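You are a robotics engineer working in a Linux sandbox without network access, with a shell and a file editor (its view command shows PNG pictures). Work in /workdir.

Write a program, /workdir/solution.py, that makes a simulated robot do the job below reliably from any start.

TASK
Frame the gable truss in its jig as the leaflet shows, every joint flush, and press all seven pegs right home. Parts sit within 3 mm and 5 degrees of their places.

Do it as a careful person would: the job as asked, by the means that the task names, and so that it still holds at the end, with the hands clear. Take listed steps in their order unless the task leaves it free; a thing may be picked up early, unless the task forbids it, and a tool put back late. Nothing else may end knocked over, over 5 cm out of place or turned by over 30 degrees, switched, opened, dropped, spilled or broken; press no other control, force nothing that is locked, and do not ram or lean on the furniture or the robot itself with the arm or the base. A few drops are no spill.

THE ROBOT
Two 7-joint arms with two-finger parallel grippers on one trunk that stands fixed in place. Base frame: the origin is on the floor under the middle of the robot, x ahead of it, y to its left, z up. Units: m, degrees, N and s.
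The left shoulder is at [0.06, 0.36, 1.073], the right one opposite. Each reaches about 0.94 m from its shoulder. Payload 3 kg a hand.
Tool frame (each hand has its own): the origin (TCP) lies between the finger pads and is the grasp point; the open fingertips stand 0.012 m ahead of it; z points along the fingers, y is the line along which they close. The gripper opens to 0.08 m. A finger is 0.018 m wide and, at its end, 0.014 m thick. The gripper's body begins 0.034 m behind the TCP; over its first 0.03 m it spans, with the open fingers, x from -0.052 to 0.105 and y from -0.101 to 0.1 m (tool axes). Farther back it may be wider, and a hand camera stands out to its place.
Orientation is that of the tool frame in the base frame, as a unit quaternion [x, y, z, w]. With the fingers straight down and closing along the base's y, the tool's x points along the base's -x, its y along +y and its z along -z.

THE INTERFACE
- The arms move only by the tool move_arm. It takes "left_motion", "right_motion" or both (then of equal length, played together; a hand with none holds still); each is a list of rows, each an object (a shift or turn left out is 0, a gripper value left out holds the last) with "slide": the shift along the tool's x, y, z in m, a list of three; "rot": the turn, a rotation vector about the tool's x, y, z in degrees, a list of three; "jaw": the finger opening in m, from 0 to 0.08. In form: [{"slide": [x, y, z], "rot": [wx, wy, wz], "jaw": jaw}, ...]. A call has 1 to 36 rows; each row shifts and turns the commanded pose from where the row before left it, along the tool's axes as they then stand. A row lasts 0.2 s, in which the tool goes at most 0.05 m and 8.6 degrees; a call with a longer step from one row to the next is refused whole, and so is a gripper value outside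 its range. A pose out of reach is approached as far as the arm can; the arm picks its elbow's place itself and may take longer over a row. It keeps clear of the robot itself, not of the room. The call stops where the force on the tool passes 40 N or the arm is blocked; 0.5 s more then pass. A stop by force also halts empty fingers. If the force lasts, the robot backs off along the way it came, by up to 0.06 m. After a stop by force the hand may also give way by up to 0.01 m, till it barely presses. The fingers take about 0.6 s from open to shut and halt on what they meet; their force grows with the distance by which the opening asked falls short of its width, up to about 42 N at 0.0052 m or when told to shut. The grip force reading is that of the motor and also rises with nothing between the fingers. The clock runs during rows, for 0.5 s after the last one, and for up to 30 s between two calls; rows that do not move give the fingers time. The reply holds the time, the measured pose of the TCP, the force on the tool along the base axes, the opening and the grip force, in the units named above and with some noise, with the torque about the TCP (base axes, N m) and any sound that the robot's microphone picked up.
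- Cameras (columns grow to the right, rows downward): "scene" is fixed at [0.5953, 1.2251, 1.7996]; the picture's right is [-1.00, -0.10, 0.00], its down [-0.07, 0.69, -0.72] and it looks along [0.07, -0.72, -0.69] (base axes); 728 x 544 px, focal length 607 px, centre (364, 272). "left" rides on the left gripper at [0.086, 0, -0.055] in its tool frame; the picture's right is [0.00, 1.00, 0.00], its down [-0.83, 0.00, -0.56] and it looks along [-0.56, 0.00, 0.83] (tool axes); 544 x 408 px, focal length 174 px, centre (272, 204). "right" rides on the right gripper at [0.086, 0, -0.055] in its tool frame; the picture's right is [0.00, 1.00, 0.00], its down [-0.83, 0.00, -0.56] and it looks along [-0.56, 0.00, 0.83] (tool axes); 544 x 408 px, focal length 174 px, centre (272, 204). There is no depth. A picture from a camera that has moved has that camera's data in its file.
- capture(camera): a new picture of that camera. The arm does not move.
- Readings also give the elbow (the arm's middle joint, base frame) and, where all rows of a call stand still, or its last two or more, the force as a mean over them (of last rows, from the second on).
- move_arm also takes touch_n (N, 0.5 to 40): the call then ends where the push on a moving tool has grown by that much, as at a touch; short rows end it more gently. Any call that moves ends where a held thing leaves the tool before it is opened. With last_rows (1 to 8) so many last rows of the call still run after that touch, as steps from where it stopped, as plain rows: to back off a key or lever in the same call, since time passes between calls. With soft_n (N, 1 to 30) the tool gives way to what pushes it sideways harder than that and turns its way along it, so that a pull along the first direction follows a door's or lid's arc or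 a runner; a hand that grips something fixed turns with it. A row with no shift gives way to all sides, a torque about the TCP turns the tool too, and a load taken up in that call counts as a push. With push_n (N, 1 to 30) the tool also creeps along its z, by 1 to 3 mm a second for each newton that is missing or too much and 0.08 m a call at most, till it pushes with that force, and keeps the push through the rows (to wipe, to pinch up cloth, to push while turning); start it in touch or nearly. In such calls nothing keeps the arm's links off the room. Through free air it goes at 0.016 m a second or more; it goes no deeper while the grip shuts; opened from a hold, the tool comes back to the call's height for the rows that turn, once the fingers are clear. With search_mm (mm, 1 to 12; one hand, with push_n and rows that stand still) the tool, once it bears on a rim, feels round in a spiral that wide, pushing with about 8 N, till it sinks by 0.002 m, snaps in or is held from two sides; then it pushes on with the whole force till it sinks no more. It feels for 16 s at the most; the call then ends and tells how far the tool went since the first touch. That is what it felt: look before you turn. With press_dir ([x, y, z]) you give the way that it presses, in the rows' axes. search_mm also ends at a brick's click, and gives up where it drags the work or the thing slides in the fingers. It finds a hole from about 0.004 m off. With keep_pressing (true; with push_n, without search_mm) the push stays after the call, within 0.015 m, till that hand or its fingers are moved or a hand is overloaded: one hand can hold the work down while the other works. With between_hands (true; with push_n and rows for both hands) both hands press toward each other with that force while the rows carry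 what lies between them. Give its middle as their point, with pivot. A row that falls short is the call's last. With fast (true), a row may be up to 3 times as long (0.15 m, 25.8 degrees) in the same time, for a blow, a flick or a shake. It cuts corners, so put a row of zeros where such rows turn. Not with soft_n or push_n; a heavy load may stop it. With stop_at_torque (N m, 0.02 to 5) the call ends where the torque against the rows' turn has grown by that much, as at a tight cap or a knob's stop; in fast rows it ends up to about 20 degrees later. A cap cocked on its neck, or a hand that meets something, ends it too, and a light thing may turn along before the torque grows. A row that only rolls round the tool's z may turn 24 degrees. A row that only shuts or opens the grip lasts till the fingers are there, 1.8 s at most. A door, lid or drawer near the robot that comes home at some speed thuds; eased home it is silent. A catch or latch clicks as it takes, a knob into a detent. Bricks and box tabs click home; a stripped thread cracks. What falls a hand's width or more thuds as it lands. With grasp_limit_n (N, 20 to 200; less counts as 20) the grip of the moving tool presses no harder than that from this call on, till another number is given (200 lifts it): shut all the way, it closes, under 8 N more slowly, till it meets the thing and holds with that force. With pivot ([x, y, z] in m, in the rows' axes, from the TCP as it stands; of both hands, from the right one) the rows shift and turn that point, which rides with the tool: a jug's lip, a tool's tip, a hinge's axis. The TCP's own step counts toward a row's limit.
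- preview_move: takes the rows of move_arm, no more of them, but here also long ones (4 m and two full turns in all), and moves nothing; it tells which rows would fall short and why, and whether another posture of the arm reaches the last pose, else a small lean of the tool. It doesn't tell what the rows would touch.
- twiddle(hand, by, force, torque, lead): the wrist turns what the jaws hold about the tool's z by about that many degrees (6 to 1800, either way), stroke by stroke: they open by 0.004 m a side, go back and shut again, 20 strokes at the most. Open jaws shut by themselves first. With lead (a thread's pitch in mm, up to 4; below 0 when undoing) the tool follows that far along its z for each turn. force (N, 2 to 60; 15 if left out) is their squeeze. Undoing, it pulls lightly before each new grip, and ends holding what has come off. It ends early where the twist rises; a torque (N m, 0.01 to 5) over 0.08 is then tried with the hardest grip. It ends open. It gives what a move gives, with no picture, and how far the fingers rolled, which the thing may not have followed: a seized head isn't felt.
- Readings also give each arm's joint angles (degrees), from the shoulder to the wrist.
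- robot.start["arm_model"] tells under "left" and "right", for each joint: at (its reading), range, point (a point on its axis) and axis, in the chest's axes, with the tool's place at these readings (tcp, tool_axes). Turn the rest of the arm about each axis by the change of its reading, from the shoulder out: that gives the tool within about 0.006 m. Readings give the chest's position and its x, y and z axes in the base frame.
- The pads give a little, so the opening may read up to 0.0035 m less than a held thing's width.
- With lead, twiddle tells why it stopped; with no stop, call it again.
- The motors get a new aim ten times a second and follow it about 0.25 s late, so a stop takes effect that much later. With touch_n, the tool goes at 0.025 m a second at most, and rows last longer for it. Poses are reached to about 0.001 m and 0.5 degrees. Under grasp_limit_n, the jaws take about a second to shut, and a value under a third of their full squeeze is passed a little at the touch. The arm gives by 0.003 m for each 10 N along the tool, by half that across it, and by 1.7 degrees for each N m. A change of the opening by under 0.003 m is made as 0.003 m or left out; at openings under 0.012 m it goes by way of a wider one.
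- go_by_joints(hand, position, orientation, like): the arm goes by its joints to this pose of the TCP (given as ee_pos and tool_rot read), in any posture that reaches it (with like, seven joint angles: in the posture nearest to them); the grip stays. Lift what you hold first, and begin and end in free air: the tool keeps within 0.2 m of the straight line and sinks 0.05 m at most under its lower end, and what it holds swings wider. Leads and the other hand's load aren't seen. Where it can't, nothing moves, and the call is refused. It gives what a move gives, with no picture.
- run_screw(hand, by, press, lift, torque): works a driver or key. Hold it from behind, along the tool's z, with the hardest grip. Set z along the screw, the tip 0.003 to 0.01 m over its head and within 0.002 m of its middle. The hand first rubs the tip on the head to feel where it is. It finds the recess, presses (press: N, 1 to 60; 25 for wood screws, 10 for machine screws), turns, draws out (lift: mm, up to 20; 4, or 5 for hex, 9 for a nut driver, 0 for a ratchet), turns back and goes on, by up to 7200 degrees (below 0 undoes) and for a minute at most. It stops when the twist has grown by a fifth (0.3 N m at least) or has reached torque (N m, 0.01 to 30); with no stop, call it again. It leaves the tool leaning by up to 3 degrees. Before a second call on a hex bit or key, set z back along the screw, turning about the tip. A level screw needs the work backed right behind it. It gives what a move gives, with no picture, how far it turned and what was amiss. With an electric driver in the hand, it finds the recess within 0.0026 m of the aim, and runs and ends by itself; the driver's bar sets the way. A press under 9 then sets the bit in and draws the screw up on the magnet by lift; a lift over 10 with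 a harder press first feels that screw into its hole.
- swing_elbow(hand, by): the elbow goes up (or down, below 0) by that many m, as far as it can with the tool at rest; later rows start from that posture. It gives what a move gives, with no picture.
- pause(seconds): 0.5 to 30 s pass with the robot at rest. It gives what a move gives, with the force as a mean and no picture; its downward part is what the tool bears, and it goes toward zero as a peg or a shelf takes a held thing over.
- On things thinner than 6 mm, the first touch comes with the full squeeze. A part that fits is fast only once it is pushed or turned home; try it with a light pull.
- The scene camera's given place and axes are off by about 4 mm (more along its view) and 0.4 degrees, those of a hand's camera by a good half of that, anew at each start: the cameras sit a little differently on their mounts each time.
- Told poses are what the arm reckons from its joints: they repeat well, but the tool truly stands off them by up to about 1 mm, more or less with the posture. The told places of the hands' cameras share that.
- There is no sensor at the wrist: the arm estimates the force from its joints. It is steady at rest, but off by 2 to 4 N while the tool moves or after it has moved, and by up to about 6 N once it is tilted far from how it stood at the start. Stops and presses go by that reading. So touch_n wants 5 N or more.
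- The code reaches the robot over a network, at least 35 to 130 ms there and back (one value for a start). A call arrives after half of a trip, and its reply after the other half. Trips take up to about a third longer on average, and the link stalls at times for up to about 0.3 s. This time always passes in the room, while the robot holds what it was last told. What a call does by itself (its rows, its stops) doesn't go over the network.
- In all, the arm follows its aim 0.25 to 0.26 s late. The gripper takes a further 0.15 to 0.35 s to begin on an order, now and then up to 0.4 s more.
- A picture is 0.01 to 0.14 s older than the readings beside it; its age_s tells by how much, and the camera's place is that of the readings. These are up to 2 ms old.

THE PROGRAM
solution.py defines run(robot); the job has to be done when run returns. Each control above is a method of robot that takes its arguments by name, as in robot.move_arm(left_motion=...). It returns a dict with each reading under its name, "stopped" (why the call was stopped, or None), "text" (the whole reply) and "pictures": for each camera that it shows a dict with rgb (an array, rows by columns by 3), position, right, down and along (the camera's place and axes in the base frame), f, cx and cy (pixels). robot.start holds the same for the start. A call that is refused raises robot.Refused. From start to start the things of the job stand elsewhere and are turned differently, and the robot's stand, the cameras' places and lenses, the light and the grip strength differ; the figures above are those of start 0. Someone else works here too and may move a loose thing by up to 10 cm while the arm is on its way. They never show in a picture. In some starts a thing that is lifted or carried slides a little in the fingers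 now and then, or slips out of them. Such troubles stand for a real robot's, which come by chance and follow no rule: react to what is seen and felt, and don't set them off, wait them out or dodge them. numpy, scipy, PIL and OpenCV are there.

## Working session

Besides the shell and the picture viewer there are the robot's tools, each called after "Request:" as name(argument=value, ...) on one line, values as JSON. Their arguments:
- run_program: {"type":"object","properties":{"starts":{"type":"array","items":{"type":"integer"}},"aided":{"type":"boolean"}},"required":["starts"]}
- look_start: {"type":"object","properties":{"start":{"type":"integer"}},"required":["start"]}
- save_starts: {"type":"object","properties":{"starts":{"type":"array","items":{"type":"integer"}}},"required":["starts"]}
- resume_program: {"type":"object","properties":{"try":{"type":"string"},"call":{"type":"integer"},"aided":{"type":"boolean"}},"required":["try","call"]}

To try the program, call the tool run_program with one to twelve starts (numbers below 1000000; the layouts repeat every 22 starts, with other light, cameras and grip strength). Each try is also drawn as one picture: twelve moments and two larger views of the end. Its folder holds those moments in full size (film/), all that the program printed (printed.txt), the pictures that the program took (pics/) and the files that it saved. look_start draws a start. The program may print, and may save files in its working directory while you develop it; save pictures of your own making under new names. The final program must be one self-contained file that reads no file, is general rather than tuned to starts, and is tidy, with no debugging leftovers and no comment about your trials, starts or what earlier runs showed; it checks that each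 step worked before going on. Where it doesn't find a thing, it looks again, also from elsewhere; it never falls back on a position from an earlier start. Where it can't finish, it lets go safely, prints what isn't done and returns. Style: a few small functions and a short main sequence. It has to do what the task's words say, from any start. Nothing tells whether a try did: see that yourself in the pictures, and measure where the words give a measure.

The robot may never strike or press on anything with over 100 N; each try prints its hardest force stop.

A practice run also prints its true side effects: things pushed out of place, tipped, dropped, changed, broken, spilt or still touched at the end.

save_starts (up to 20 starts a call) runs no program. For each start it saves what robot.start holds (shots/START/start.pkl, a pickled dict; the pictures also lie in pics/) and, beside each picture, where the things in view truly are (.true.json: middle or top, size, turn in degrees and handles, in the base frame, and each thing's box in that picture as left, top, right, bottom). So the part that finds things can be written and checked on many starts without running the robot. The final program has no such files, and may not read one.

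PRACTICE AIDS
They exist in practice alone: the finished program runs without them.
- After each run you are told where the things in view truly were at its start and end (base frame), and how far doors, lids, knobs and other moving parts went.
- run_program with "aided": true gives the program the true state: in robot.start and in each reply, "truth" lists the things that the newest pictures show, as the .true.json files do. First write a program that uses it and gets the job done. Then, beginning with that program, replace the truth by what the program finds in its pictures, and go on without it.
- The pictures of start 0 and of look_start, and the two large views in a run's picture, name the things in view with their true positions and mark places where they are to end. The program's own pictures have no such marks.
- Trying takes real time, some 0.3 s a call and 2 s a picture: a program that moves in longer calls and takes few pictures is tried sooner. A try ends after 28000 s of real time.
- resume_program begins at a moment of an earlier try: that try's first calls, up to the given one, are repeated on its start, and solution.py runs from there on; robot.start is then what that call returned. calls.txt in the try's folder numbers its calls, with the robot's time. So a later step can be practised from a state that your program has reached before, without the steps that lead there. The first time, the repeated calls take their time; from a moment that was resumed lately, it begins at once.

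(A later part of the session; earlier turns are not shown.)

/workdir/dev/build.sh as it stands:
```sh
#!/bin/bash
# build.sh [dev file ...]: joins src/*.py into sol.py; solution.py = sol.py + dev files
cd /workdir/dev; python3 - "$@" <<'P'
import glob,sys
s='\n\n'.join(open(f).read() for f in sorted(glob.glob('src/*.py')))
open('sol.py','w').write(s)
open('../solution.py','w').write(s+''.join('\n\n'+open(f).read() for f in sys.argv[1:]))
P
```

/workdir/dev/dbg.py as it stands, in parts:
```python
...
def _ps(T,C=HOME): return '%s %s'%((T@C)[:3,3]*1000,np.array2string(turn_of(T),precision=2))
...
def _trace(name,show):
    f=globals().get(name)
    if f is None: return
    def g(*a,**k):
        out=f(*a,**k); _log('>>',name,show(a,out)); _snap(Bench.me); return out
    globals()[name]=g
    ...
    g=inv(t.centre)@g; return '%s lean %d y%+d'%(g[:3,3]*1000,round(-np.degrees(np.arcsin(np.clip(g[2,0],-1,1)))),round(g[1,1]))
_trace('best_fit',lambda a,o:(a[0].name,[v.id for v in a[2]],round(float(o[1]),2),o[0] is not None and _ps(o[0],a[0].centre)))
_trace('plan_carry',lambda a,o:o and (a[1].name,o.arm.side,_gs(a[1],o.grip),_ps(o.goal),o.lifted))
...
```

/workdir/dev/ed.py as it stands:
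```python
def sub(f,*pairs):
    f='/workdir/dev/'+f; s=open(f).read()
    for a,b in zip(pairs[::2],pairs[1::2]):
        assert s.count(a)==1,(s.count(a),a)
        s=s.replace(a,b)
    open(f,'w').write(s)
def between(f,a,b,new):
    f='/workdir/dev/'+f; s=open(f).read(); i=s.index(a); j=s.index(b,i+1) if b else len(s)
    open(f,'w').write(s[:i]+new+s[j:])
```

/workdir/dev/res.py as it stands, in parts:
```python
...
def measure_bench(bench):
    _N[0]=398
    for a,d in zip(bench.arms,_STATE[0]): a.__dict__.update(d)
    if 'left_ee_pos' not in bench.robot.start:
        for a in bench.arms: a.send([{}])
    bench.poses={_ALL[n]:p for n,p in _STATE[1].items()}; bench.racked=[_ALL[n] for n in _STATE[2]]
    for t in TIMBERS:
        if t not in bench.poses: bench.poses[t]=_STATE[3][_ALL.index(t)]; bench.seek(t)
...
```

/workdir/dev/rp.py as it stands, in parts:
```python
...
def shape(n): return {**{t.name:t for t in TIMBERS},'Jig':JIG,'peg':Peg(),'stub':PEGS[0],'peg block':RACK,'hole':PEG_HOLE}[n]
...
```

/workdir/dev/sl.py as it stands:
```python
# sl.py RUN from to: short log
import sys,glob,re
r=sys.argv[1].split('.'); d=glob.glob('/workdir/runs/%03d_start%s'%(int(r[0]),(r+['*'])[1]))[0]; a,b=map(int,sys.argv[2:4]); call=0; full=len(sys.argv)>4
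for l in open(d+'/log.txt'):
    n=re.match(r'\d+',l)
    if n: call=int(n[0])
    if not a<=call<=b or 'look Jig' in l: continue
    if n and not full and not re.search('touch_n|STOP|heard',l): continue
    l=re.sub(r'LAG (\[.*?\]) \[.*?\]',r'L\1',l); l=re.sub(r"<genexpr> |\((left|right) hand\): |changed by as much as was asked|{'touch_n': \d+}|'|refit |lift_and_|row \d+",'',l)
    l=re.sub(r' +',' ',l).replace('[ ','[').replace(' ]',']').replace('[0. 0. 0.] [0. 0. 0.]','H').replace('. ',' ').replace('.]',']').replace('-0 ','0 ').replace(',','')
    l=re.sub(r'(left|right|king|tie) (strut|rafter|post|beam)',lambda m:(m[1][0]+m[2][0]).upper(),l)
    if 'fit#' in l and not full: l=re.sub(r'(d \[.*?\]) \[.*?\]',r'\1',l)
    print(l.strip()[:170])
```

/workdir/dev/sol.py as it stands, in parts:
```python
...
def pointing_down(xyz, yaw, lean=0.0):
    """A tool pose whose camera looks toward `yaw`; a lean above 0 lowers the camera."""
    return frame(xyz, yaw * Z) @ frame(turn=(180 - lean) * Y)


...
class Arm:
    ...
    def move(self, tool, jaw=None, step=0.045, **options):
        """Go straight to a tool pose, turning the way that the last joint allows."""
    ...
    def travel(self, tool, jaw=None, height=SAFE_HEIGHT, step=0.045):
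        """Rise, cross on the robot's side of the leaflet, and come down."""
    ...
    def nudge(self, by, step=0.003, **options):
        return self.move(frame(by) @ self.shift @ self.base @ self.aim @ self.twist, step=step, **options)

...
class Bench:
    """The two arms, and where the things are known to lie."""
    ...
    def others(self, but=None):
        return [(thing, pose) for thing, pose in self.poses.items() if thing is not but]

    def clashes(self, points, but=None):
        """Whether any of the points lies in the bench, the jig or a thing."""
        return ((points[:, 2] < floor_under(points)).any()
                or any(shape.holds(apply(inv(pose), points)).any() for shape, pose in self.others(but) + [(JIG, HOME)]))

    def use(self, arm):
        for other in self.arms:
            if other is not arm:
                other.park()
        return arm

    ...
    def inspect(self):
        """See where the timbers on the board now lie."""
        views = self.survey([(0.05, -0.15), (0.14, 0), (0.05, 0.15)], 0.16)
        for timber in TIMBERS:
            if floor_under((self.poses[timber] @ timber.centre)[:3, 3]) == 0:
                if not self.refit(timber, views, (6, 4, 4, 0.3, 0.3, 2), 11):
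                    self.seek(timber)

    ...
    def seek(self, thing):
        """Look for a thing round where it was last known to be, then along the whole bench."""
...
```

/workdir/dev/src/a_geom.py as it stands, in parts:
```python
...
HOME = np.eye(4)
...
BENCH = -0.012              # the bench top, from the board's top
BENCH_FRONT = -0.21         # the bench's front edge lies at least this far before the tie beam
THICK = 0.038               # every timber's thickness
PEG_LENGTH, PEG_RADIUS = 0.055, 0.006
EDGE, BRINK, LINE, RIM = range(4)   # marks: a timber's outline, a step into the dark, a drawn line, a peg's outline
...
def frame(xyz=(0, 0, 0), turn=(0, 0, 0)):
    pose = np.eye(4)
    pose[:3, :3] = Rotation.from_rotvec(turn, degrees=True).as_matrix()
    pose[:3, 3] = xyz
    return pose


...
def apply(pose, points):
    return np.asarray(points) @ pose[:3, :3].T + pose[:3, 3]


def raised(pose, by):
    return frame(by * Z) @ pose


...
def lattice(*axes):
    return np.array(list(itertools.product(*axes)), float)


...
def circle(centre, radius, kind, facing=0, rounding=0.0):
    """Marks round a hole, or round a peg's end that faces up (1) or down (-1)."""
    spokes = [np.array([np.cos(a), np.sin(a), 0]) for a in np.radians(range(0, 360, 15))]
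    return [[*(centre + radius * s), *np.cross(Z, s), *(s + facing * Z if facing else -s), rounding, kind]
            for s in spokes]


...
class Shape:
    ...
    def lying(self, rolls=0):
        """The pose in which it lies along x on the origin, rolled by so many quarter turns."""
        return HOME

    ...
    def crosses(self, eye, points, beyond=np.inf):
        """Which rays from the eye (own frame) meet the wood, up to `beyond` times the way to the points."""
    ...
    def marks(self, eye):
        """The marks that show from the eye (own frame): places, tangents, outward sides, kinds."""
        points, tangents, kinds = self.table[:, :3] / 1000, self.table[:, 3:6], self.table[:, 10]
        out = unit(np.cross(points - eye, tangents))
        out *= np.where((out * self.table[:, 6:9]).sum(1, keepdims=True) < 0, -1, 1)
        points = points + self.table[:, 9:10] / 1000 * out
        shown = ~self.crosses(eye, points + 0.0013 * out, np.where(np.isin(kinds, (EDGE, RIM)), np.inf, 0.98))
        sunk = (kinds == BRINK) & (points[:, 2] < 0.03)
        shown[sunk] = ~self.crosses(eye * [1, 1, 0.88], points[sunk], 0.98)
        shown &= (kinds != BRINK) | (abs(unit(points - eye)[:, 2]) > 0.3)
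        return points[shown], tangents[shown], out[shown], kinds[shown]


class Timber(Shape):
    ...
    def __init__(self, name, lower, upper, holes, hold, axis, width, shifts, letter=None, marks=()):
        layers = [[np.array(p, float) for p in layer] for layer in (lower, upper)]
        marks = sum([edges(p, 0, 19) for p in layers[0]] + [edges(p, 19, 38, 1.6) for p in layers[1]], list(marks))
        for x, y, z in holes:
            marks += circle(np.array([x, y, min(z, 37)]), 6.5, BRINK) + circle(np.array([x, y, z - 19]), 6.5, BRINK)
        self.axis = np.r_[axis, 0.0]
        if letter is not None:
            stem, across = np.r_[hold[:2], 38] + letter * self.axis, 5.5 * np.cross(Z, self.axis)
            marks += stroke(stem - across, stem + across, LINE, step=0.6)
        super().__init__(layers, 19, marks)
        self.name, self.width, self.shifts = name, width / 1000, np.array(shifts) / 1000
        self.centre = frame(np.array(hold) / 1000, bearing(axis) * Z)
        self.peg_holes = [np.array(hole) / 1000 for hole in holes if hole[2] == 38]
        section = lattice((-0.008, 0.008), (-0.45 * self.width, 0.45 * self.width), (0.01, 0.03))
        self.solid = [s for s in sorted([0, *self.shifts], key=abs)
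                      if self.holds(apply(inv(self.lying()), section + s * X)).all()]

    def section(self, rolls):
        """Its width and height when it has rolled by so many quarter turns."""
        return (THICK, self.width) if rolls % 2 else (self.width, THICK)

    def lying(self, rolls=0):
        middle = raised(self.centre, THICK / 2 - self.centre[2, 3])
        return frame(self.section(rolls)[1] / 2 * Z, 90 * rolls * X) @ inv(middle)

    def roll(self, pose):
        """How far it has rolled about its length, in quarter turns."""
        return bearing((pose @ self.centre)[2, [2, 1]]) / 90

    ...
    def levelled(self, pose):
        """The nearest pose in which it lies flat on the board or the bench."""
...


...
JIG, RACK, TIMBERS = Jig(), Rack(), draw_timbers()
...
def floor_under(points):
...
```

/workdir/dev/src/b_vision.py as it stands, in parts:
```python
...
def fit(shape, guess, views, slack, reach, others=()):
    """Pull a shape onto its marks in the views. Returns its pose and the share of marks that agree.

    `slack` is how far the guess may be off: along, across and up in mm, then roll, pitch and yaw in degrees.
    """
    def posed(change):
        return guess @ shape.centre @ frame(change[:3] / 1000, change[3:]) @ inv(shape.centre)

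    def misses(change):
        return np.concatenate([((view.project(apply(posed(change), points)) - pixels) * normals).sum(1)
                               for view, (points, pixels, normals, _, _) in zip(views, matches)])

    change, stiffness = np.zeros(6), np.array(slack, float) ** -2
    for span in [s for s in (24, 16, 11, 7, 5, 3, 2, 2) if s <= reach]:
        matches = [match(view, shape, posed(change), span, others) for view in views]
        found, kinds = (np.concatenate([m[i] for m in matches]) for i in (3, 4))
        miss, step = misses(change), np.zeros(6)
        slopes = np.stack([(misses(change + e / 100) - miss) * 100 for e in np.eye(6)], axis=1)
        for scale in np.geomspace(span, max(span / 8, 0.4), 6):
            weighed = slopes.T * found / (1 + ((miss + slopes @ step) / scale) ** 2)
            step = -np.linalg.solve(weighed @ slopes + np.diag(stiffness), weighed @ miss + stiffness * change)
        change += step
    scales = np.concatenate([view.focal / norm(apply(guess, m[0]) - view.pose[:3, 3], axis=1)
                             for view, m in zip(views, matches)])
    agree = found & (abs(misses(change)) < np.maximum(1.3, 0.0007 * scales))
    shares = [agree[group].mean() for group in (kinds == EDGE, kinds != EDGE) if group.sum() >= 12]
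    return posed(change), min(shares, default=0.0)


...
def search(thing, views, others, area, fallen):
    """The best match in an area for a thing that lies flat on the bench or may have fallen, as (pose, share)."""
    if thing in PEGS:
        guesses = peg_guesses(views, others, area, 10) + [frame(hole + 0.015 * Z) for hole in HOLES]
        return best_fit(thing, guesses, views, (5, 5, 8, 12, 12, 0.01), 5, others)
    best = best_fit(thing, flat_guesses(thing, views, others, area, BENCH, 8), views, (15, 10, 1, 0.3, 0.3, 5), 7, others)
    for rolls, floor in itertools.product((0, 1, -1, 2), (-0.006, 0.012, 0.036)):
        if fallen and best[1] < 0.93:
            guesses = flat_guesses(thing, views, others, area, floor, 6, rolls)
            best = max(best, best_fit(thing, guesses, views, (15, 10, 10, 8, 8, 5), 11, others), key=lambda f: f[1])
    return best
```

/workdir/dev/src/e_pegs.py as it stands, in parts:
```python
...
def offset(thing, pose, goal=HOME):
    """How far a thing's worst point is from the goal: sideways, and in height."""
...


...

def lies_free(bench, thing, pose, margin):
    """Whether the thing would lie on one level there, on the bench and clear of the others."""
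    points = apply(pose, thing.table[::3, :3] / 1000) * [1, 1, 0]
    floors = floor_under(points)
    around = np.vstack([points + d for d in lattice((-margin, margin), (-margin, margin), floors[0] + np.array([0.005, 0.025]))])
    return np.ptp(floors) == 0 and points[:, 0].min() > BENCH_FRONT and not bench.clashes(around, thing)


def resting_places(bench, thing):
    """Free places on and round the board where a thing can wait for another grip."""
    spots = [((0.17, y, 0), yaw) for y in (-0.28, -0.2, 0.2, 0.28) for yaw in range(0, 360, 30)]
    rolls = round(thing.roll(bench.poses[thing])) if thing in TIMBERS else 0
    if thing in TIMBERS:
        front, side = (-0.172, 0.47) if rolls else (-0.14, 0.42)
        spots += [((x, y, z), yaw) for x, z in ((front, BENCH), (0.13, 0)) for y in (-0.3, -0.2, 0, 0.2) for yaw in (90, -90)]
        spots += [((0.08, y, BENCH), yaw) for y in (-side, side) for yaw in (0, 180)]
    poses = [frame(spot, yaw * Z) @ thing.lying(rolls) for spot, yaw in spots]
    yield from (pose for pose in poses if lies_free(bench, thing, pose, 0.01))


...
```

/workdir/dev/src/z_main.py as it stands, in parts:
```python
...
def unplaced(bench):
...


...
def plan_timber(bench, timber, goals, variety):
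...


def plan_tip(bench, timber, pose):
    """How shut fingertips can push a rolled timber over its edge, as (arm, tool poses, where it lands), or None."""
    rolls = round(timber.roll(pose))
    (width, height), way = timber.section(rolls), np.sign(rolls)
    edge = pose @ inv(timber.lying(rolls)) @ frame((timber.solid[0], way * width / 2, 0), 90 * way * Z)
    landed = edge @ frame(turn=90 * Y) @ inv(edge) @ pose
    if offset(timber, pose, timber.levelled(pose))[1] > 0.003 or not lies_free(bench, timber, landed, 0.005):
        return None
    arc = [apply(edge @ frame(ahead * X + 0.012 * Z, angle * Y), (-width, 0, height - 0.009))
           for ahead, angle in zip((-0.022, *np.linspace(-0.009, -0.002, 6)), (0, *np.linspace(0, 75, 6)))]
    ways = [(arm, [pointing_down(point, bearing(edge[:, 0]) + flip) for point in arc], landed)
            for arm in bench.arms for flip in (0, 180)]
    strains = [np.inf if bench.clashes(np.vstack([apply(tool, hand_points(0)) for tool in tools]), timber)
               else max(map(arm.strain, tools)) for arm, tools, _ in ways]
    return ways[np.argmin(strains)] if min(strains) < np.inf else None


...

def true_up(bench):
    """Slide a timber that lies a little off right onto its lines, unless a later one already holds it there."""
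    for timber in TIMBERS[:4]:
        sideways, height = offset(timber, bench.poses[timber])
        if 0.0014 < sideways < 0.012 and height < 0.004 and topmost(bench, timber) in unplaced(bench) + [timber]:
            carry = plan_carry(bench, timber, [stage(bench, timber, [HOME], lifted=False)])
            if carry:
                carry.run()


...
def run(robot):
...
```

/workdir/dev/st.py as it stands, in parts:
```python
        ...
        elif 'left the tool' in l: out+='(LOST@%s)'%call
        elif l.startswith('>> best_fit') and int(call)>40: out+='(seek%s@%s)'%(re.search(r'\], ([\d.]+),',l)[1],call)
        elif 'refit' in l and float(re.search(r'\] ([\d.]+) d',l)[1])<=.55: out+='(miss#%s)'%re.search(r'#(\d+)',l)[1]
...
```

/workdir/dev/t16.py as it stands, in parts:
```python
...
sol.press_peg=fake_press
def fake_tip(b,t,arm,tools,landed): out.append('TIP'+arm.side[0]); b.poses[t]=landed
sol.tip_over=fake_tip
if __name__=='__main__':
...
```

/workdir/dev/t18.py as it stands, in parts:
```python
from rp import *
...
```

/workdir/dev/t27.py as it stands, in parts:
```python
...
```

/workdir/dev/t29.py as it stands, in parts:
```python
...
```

View /tmp/o.png

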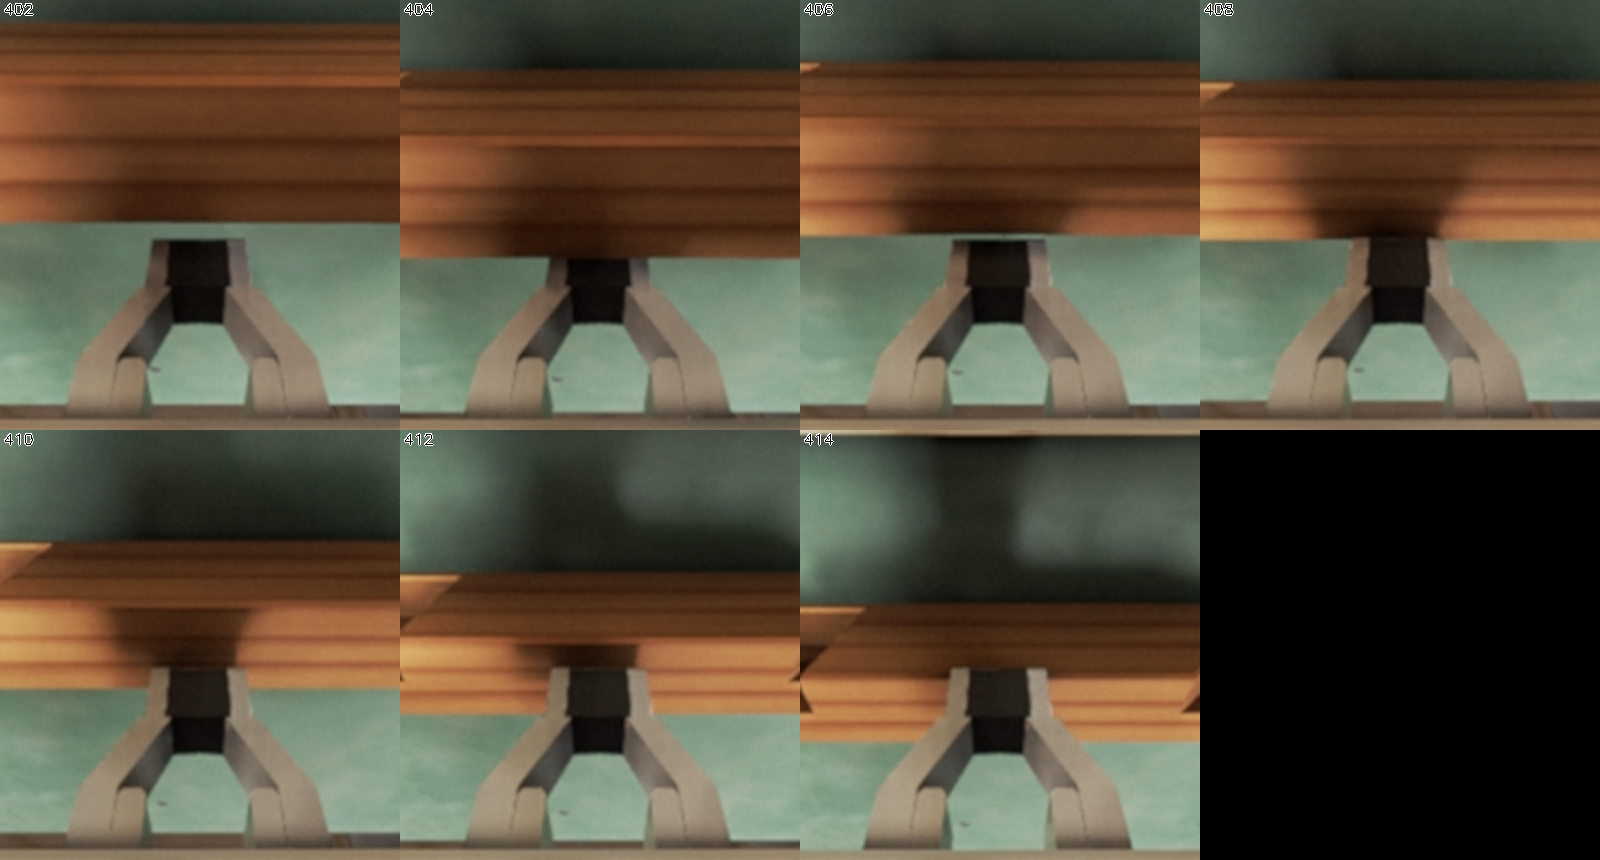

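```bash
cd /workdir/dev; python3 - <<'E'
from ed import *
between('src/z_main.py','def plan_tip(','def true_up','''def brink_places(bench, timber):
    """Places on the board's front edge from which a fallen timber would roll down toward its underside."""
    rolls = round(timber.roll(bench.poses[timber]))
    way = np.sign(rolls)
    for y in np.arange(-0.3, 0.31, 0.05):
        place, landed = (frame((BOARD_FRONT + x, y, z), 90 * way * Z) @ timber.lying(turns)
                         for x, z, turns in ((0.007, 0, rolls), (-0.045, BENCH, rolls - way)))
        if has_room(bench, timber, place, 0.012) and has_room(bench, timber, landed, 0.012):
            yield place


def tip_over(bench, timber, arm):
    """Push a timber off the board's front edge with the shut fingertips."""
    rolls = round(timber.roll(bench.poses[timber]))
    width, height = timber.section(rolls)
    y = apply(bench.poses[timber] @ inv(timber.lying(rolls)), timber.solid[0] * X)[1]
    start = pointing_down((BOARD_FRONT + width / 2 + 0.024, y, height + 0.004), 0)
    arm.travel(raised(start, 0.04), 0)
    if not arm.move(start, step=0.004, touch_n=12):
        arm.nudge(-(width / 2 + 0.04) * X, touch_n=12)
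    arm.move(raised(arm.tool, 0.06), step=0.012)
    bench.seek(timber)


def advance(bench, timber, variety):
    """One step toward a timber's place. One that has fallen over is first rolled back, a quarter turn at a time."""
    fallen = round(timber.roll(bench.poses[timber]))
    goals = list(brink_places(bench, timber)) if fallen else [HOME]
    carry = plan_timber(bench, timber, goals, variety)
    carry.run()
    if fallen and any(max(offset(timber, bench.poses[timber], goal)) < 0.006 for goal in goals):
        tip_over(bench, timber, carry.arm)
    elif carry.disturbed or not unplaced(bench):
        bench.inspect()


''')
sub('src/z_main.py','    arm.travel(raised(start, 0.04), 0)','    bench.use(arm).travel(raised(start, 0.04), 0)')
sub('src/a_geom.py','THICK = 0.038 ','BOARD_FRONT = -0.094        # the board\'s front edge\nTHICK = 0.038 ')
between('src/e_pegs.py','def lies_free(','def resting_places','''def has_room(bench, thing, pose, margin):
    """Whether the thing would be clear of the others there."""
    points = apply(pose, thing.table[::3, :3] / 1000)
    around = lattice((-margin, 0, margin), (-margin, margin), points[:, 2].min() + np.array([0.005, 0.025]))
    return not bench.clashes(np.vstack(points * [1, 1, 0] + around[:, None]), thing)


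def lies_free(bench, thing, pose, margin):
    """Whether the thing would lie on one level there, on the bench and clear of the others."""
    points = apply(pose, thing.table[:, :3] / 1000)
    return np.ptp(floor_under(points)) == 0 and points[:, 0].min() > BENCH_FRONT and has_room(bench, thing, pose, margin)


''')
sub('src/e_pegs.py','''        front, side = (-0.172, 0.47) if rolls else (-0.14, 0.42)
''','','((front, BENCH), (0.13, 0))','((-0.14, BENCH), (0.13, 0))','(-side, side)','(-0.5, -0.42, 0.42, 0.5)')
E
cat > ex5.py <<'E'
def _run(robot):
    b=Bench(robot); measure_bench(b); t=TIMBERS[4]
    for i in range(2):
        if round(t.roll(b.poses[t])): advance(b,t,0)
    print(t.roll(b.poses[t]),_ps(b.poses[t],t.centre))
E
./build.sh dbg.py res.py ex5.py; python3 t27.py 19:4:430,432,436,438;  python3 t29.py 0 12
```

```text
11 12 11 12 47 47 47 54 54 53 29 31 23 | 19 left rafter 0.54 (array([ 80.4, 455.9,   6.2]), -89, 0) 25s
12 12 13 13 20 19 19 52 17 54 26 26 26 | 19 right rafter 0.55 (array([ 80.6, 456.5,   5.7]), -87, 0) 23sTraceback (most recent call last):
  File "/workdir/dev/t29.py", line 13, in <module>
    if t in unplaced(b): advance(b,t,0)
                         ~~~~~~~^^^^^^^
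  File "/workdir/dev/sol.py", line 1187, in advance
    tip_over(bench, timber, carry.arm)
    ~~~~~~~~^^^^^^^^^^^^^^^^^^^^^^^^^^
TypeError: fake_tip() missing 2 required positional arguments: 'tools' and 'landed'
```

View /tmp/o.png

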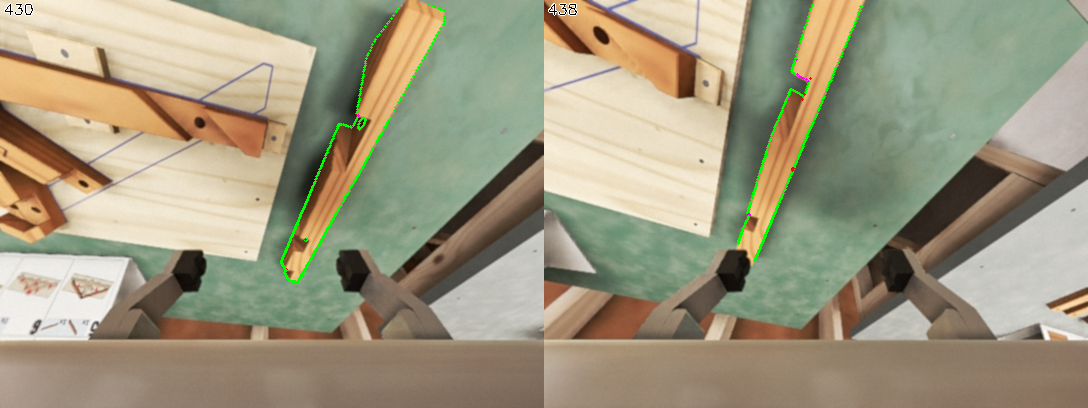

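```bash
cd /workdir/dev; python3 - <<'E'
from ed import *
sub('src/a_geom.py','''        shown = ~self.crosses(eye, points + 0.0013 * out, np.where(np.isin(kinds, (EDGE, RIM)), np.inf, 0.98))
''','''        outer = np.isin(kinds, (EDGE, RIM))
        shown = ~self.crosses(eye, points + 0.0013 * out, np.where(outer, np.inf, 0.98))
''','shown &= (kinds != BRINK) | (','shown &= outer | (')
between('t16.py','def fake_tip','sol.tip_over','''def fake_tip(b,t,arm):
    out.append('TIP'+arm.side[0]); e=frame((BOARD_FRONT-.02,0,0)); b.poses[t]=t.levelled(e@frame(turn=-90*Y)@inv(e)@b.poses[t])
''')
E
./build.sh dbg.py res.py ex5.py; python3 t27.py 19:4:430,432,436,438 &  python3 t29.py 0 12; wait
```

```text
0 3 3 5 | 3 3 5 | 3 3 5 | 4 3 6 | 3 3 5 | 3 4 5 |
11 12 11 12 67 67 67 66 66 65 29 31 23 | 19 left rafter 0.68 (array([147.6, 456.1,   5.9]), 88, 0) 25s
12 12 13 13 22 20 20 58 16 73 26 26 26 | 19 right rafter 0.73 (array([ 80.5, 456.5,   5.7]), -87, 0) 24s
12 3 3 5 | 4 4 6 | 3 3 5 | 4 3 6 | 3 3 5 | 3 3 5 |
```

Request:
resume_program(try="019_start8", call=398)

```text
start 8: the program ran to its end; ended at 849 s after 30 calls; force stops 0; side effects: none; picture: runs/021_start8/film.png
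truly, at the start (base frame, m): tie beam middle [0.487, 0.165, 0.759], turned -91.0 degrees; king post middle [0.701, 0.725, 0.759], turned -33.0 degrees; left strut middle [0.512, 0.685, 0.759], turned 98.0 degrees; right strut middle [0.499, -0.3, 0.759], turned -101.0 degrees; left rafter middle [0.758, 0.572, 0.759], turned 0.0 degrees; right rafter middle [0.77, -0.258, 0.759], turned 1.0 degrees; oak peg middle [0.592, -0.338, 0.775], turned -92.0 degrees; oak peg middle [0.635, -0.339, 0.775], turned -92.0 degrees; oak peg middle [0.678, -0.341, 0.775], turned -92.0 degrees; oak peg middle [0.721, -0.342, 0.775], turned -92.0 degrees; oak peg middle [0.591, -0.38, 0.775], turned -92.0 degrees; oak peg middle [0.634, -0.381, 0.775], turned -92.0 degrees; oak peg middle [0.677, -0.383, 0.775], turned -92.0 degrees; peg block middle [0.656, -0.361, 0.754], turned -92.0 degrees
truly, at the end (base frame, m): tie beam middle [0.644, 0.15, 0.771], turned 90.0 degrees; king post middle [0.731, 0.15, 0.771], turned 0.0 degrees; left strut middle [0.728, 0.208, 0.771], turned -127.0 degrees; right strut middle [0.73, 0.091, 0.771], turned -54.0 degrees; left rafter middle [0.503, 0.397, 0.759], turned -91.0 degrees; right rafter middle [0.77, -0.258, 0.759], turned 1.0 degrees; oak peg middle [0.592, -0.338, 0.775], turned -92.0 degrees; oak peg middle [0.635, -0.339, 0.775], turned -92.0 degrees; oak peg middle [0.678, -0.341, 0.775], turned -92.0 degrees; oak peg middle [0.721, -0.342, 0.775], turned -92.0 degrees; oak peg middle [0.591, -0.38, 0.775], turned -92.0 degrees; oak peg middle [0.634, -0.381, 0.775], turned -92.0 degrees; oak peg middle [0.677, -0.383, 0.775], turned -92.0 degrees; peg block middle [0.656, -0.361, 0.754], turned -92.0 degrees
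0.005500375079430076 [-140.2  247.3   15.5] [  0.19  -0.47 -37.73]
real s 102
```

```bash
cd /workdir/dev; python3 sl.py 21 398 470 | grep -v "best_fit (RR" | cut -c1-130 | head -40
```

```text
fit#1 LR [401] 0.99 d [-1.2 -1.3 -0.6] at [6.9 314 -21.8] [-83.49 41.64 40.9]
fit#2 LR [401] 0.99 d [0.2 0.3 0] at [7.1 314 -21.3] [-82.86 41.47 41.21]
403 l grasp [79.2 469 16.2] w54.1 F [0.0 -0.4 1.6]
fit#4 LR [410] 1.00 d [0 1.4 0] at [-150.1 85.7 39.1] [-28.84 86.42 -28.64]
fit#5 LR [410] 1.00 d [-0.1 1.3 0.1] at [-150 85.8 39.1] [-28.86 86.29 -28.64]
412 l lower [-87.3 249.2 27.9] w38.1 F [-0.4 1.0 3.5]
fit#7 LR [415] 0.96 d [0.2 -0.7 0.2] at [-150 85.2 -10.3] [-29.47 86.59 -29]
fit#8 LR [415] 0.96 d [0.1 1.1 0] at [-150 85.1 -10.1] [-29.38 86.44 -28.99]
418 l tip_over [-50.8 249.1 41.6] w0.0 F [1.4 0.0 1.0]
419 l tip_over [-109.8 249.2 42.4] w0.0 F [0.6 -0.8 1.2]
>> best_fit (LR [422 424 426 428] 0.93 [-140.2 247.3 15.5] [0.19 -0.47 -37.73])
>> best_fit (LR [422 424 426 428] 0.93 [-140.3 247.3 15.6] [0.33 -0.85 -37.72])
>> best_fit (LR [422 424 426 428] 0.93 [-140.3 247.3 15.6] [0.33 -0.86 -37.72])
>> best_fit (LR [422 424 426 428] 0.15 [-150.7 250.5 41.2] [3.67 -11.48 -37.62])
>> best_fit (LR [422 424 426 428] 0.7 [-155.3 156.4 29.2] [35.87 -108.77 -24.83])
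>> best_fit (LR [422 424 426 428] 0.65 [-151.1 243.8 10.7] [30.02 -90.73 -29])
>> best_fit (LR [422 424 426 428] 0.73 [-154.3 244.2 30.1] [35.18 -108.99 -24.3])
>> best_fit (LR [422 424 426 428] 0.64 [-131.6 209.6 6.6] [-26.79 85.13 -28.02])
>> best_fit (LR [422 424 426 428] 0.64 [-133.6 231.2 13.8] [-26.47 82.57 -29.61])
>> best_fit (LR [422 424 426 428] 0.73 [-154.4 239.4 30.1] [-128.57 -41.76 84.56])
>> best_fit (LR [422 424 426 428] 0.2 [-142.8 253.5 8] [-53.63 165.71 -4.09])
>> best_fit (LR [422 424 426 428] 0.19 [-143.3 145.9 23.5] [-48.92 149.99 -9.38])
>> best_fit (LR [422 424 426 428] 0.42 [-141.8 248.9 23.8] [-49.35 149.27 -6.77])
>> tip_over (LR left)
```

```bash
cd /workdir/dev; python3 - <<'E'
from ed import *
sub('src/a_geom.py',' + circle(np.array([x, y, z - 19]), 6.5, BRINK)','')
sub('src/b_vision.py','if group.sum() >= 12]','if group.sum() >= max(12, len(kinds) / 25)]','best[1] < 0.93','best[1] < 0.9')
sub('dbg.py',"_trace('best_fit',lambda a,o:(a[0].name,[v.id for v in a[2]]","_trace('search',lambda a,o:(a[0].name,[v.id for v in a[1]]")
sub('st.py',"'>> best_fit'","('>> best_fit','>> search')")
E
./build.sh dbg.py; grep -h best_fit ../runs/019_start8/log.txt | grep -oE "\[[0-9]+, [0-9]+, [0-9]+, [0-9]+\]" | uniq | tr -d ' \n'; python3 t27.py 19:4:430,432,436,438 17.8:4:373,375,378,380 > /tmp/a.txt &  python3 t27.py 19:4:410,412,416,418;  python3 t18.py 17.6 17.8 17.10 17.5; wait; cat /tmp/a.txt
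```

```text
[374,376,379,381][410,412,416,418][430,432,436,438][441,443,447,449][451,453,456,458][461,463,465,467][476,478,480,482][485,487,491,493][495,497,500,502][505,507,509,511][519,521,523,525][528,530,534,536][538,540,543,545][548,550,552,554][557,559,563,565][567,569,572,574][577,579,581,583][585,587,591,593][595,597,599,601][613,615,619,621]9 8 12 12 81 76 82 96 | 19 left rafter 0.97 (array([ 80.2, 468. ,   5.9]), -90, 0) 14s
13 10 13 13 75 75 74 72 75 82 83 85 86 | 19 right rafter 0.86 (array([ 65.5, 460.7,  -5.6]), -177, 0) 22s
17.6 [[96.0, 100.0, 100.0], [98.0, 100.0, 98.0]]
0.79 tie beam [3. 1.]; 0.96 0.94 right rafter [1. 1.]; 0.94 0.70 left rafter [3. 2.]; 0.81 king post [3. 3.]; 0.86 0.94 left strut [2. 1.]; 0.94 0.58 right strut [1. 1.]; 11 12 11 12 80 83 83 96 | 19 left rafter 0.97 (array([ 80.4, 455.9,   6.3]), -89, 0) 14s
12 12 13 13 75 75 75 73 76 82 86 86 86 | 19 right rafter 0.87 (array([ 70.2, 448. ,  -4.8]), -177, 0) 21s
15 12 12 16 66 66 66 96 | 17.8 left rafter 0.97 (array([110.1, 420.4,  13.3]), -95, 2) 12s
18 14 14 13 70 70 71 64 64 64 71 70 71 | 17.8 right rafter 0.71 (array([106.6, 411.1,   4.5]), 176, 2) 20sTraceback (most recent call last):
  File "/workdir/dev/t18.py", line 15, in <module>
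    ok=b.find(t,vs,WORK_AREA,False)
  File "/workdir/dev/sol.py", line 830, in find
    pose, share = search(thing, views, self.others(), area, fallen)
                  ~~~~~~^^^^^^^^^^^^^^^^^^^^^^^^^^^^^^^^^^^^^^^^^^^
  File "/workdir/dev/sol.py", line 549, in search
    best = best_fit(thing, flat_guesses(thing, views, others, area, BENCH, 8), views, (15, 10, 1, 0.3, 0.3, 5), 7, others)
  File "/workdir/dev/t18.py", line 6, in best_fit
    o=bf(*a); print('%.2f'%o[1],end=' '); best_fit.o=o; return o
  File "/workdir/dev/sol.py", line 507, in best_fit
    fits = [fit(thing, guess, views, slack, reach, others) for guess in guesses]
            ~~~^^^^^^^^^^^^^^^^^^^^^^^^^^^^^^^^^^^^^^^^^^^
  File "/workdir/dev/sol.py", line 429, in fit
    matches = [match(view, shape, posed(change), span, others) for view in views]
               ~~~~~^^^^^^^^^^^^^^^^^^^^^^^^^^^^^^^^^^^^^^^^^^
  File "/workdir/dev/sol.py", line 402, in match
    points, tangents, out, kinds = visible_marks(view, shape, pose, others)
                                   ~~~~~~~~~~~~~^^^^^^^^^^^^^^^^^^^^^^^^^^^
  File "/workdir/dev/sol.py", line 370, in visible_marks
    keep = sample(view.free, view.project(apply(pose, points))) > 0
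           ~~~~~~^^^^^^^^^^^^^^^^^^^^^^^^^^^^^^^^^^^^^^^^^^^^^^
  File "/workdir/dev/sol.py", line 323, in sample
    where = np.clip(pixels, -9, 9999).astype(np.float32).reshape(len(pixels), -1, 2)
ValueError: cannot reshape array of size 0 into shape (0,newaxis,2)
```

```bash
cd /workdir/dev; python3 - <<'E'
from ed import *
sub('src/b_vision.py','''    where = np.clip(pixels, -9, 9999).astype(np.float32).reshape(len(pixels), -1, 2)
    return cv2.remap(image, where, None, cv2.INTER_LINEAR).reshape(pixels.shape[:-1] + image.shape[2:])
''','''    shape = pixels.shape[:-1] + image.shape[2:]
    if not pixels.size:
        return np.zeros(shape)
    where = np.clip(pixels, -9, 9999).astype(np.float32).reshape(len(pixels), -1, 2)
    return cv2.remap(image, where, None, cv2.INTER_LINEAR).reshape(shape)
''','if fallen and best[1] < 0.9:','if fallen and best[1] < (0.95 if rolls else 0.9):')
E
./build.sh dbg.py;  python3 t18.py 17.10 17.5 17.1 17.12 > /tmp/a.txt & python3 t18.py 17.6 17.8 17.9 17.18; wait; cat /tmp/a.txt
```

```text
17.6 [[96.0, 100.0, 100.0], [98.0, 100.0, 98.0]]
0.79 tie beam [3. 1.]; 0.96 0.94 right rafter [1. 1.]; 0.94 0.70 left rafter [3. 2.]; 0.81 king post [3. 3.]; 0.86 0.94 left strut [2. 1.]; 0.94 0.58 right strut [1. 1.]; 0.96 rack True
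17.8 [[102.0, 100.0, 100.0], [100.0, 100.0, 99.0]]
0.79 tie beam [2. 1.]; 0.87 0.98 right rafter [3. 1.]; 0.98 0.68 left rafter [1. 1.]; 0.96 king post [2. 2.]; 0.82 0.95 left strut [2. 2.]; 0.95 0.66 right strut [2. 1.]; 0.98 rack True
17.9 [[97.0, 100.0, 103.0], [101.0, 100.0, 97.0]]
0.90 tie beam [3. 1.]; 0.97 0.92 right rafter [3. 0.]; 0.92 0.70 left rafter [2. 2.]; 0.98 king post [2. 1.]; 0.90 0.98 left strut [1. 1.]; 0.98 0.80 right strut [2. 1.]; 1.00 rack True
17.18 [[99.0, 100.0, 101.0], [98.0, 100.0, 103.0]]
0.85 tie beam [3. 1.]; 0.97 0.95 right rafter [1. 1.]; 0.95 0.77 left rafter [2. 2.]; 0.98 king post [3. 1.]; 0.99 1.00 left strut [3. 2.]; 1.00 0.60 right strut [2. 1.]; 0.99 rack True
17.10 [[104.0, 100.0, 98.0], [106.0, 100.0, 96.0]]
0.87 tie beam [2. 1.]; 0.95 0.96 right rafter [2. 1.]; 0.96 0.48 left rafter [2. 1.]; 0.98 king post [2. 1.]; 0.96 0.94 left strut [2. 2.]; 0.94 0.61 right strut [2. 1.]; 0.99 rack True
17.5 [[99.0, 100.0, 107.0], [98.0, 100.0, 109.0]]
0.95 tie beam [2. 1.]; 0.92 0.96 right rafter [1. 1.]; 0.96 0.72 left rafter [2. 1.]; 0.99 king post [2. 1.]; 0.97 0.95 left strut [2. 2.]; 0.95 0.56 right strut [1. 1.]; 0.98 rack True
17.1 [[100.0, 100.0, 101.0], [94.0, 100.0, 106.0]]
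0.95 tie beam [3. 1.]; 0.98 0.97 right rafter [3. 2.]; 0.97 0.73 left rafter [4. 1.]; 0.98 king post [4. 1.]; 0.98 0.98 left strut [2. 1.]; 0.98 0.71 right strut [3. 0.]; 0.94 rack True
17.12 [[99.0, 100.0, 101.0], [102.0, 100.0, 100.0]]
0.92 tie beam [5. 1.]; 0.95 0.96 right rafter [2. 1.]; 0.96 0.73 left rafter [4. 1.]; 0.98 king post [4. 2.]; 0.98 0.93 left strut [3. 1.]; 0.93 0.49 right strut [2. 2.]; 0.97 rack True
```

```bash
cd /workdir/dev; ./build.sh dbg.py; python3 -m pyflakes sol.py 2>&1 | head
```

```text
python3.13: No module named pyflakes
```

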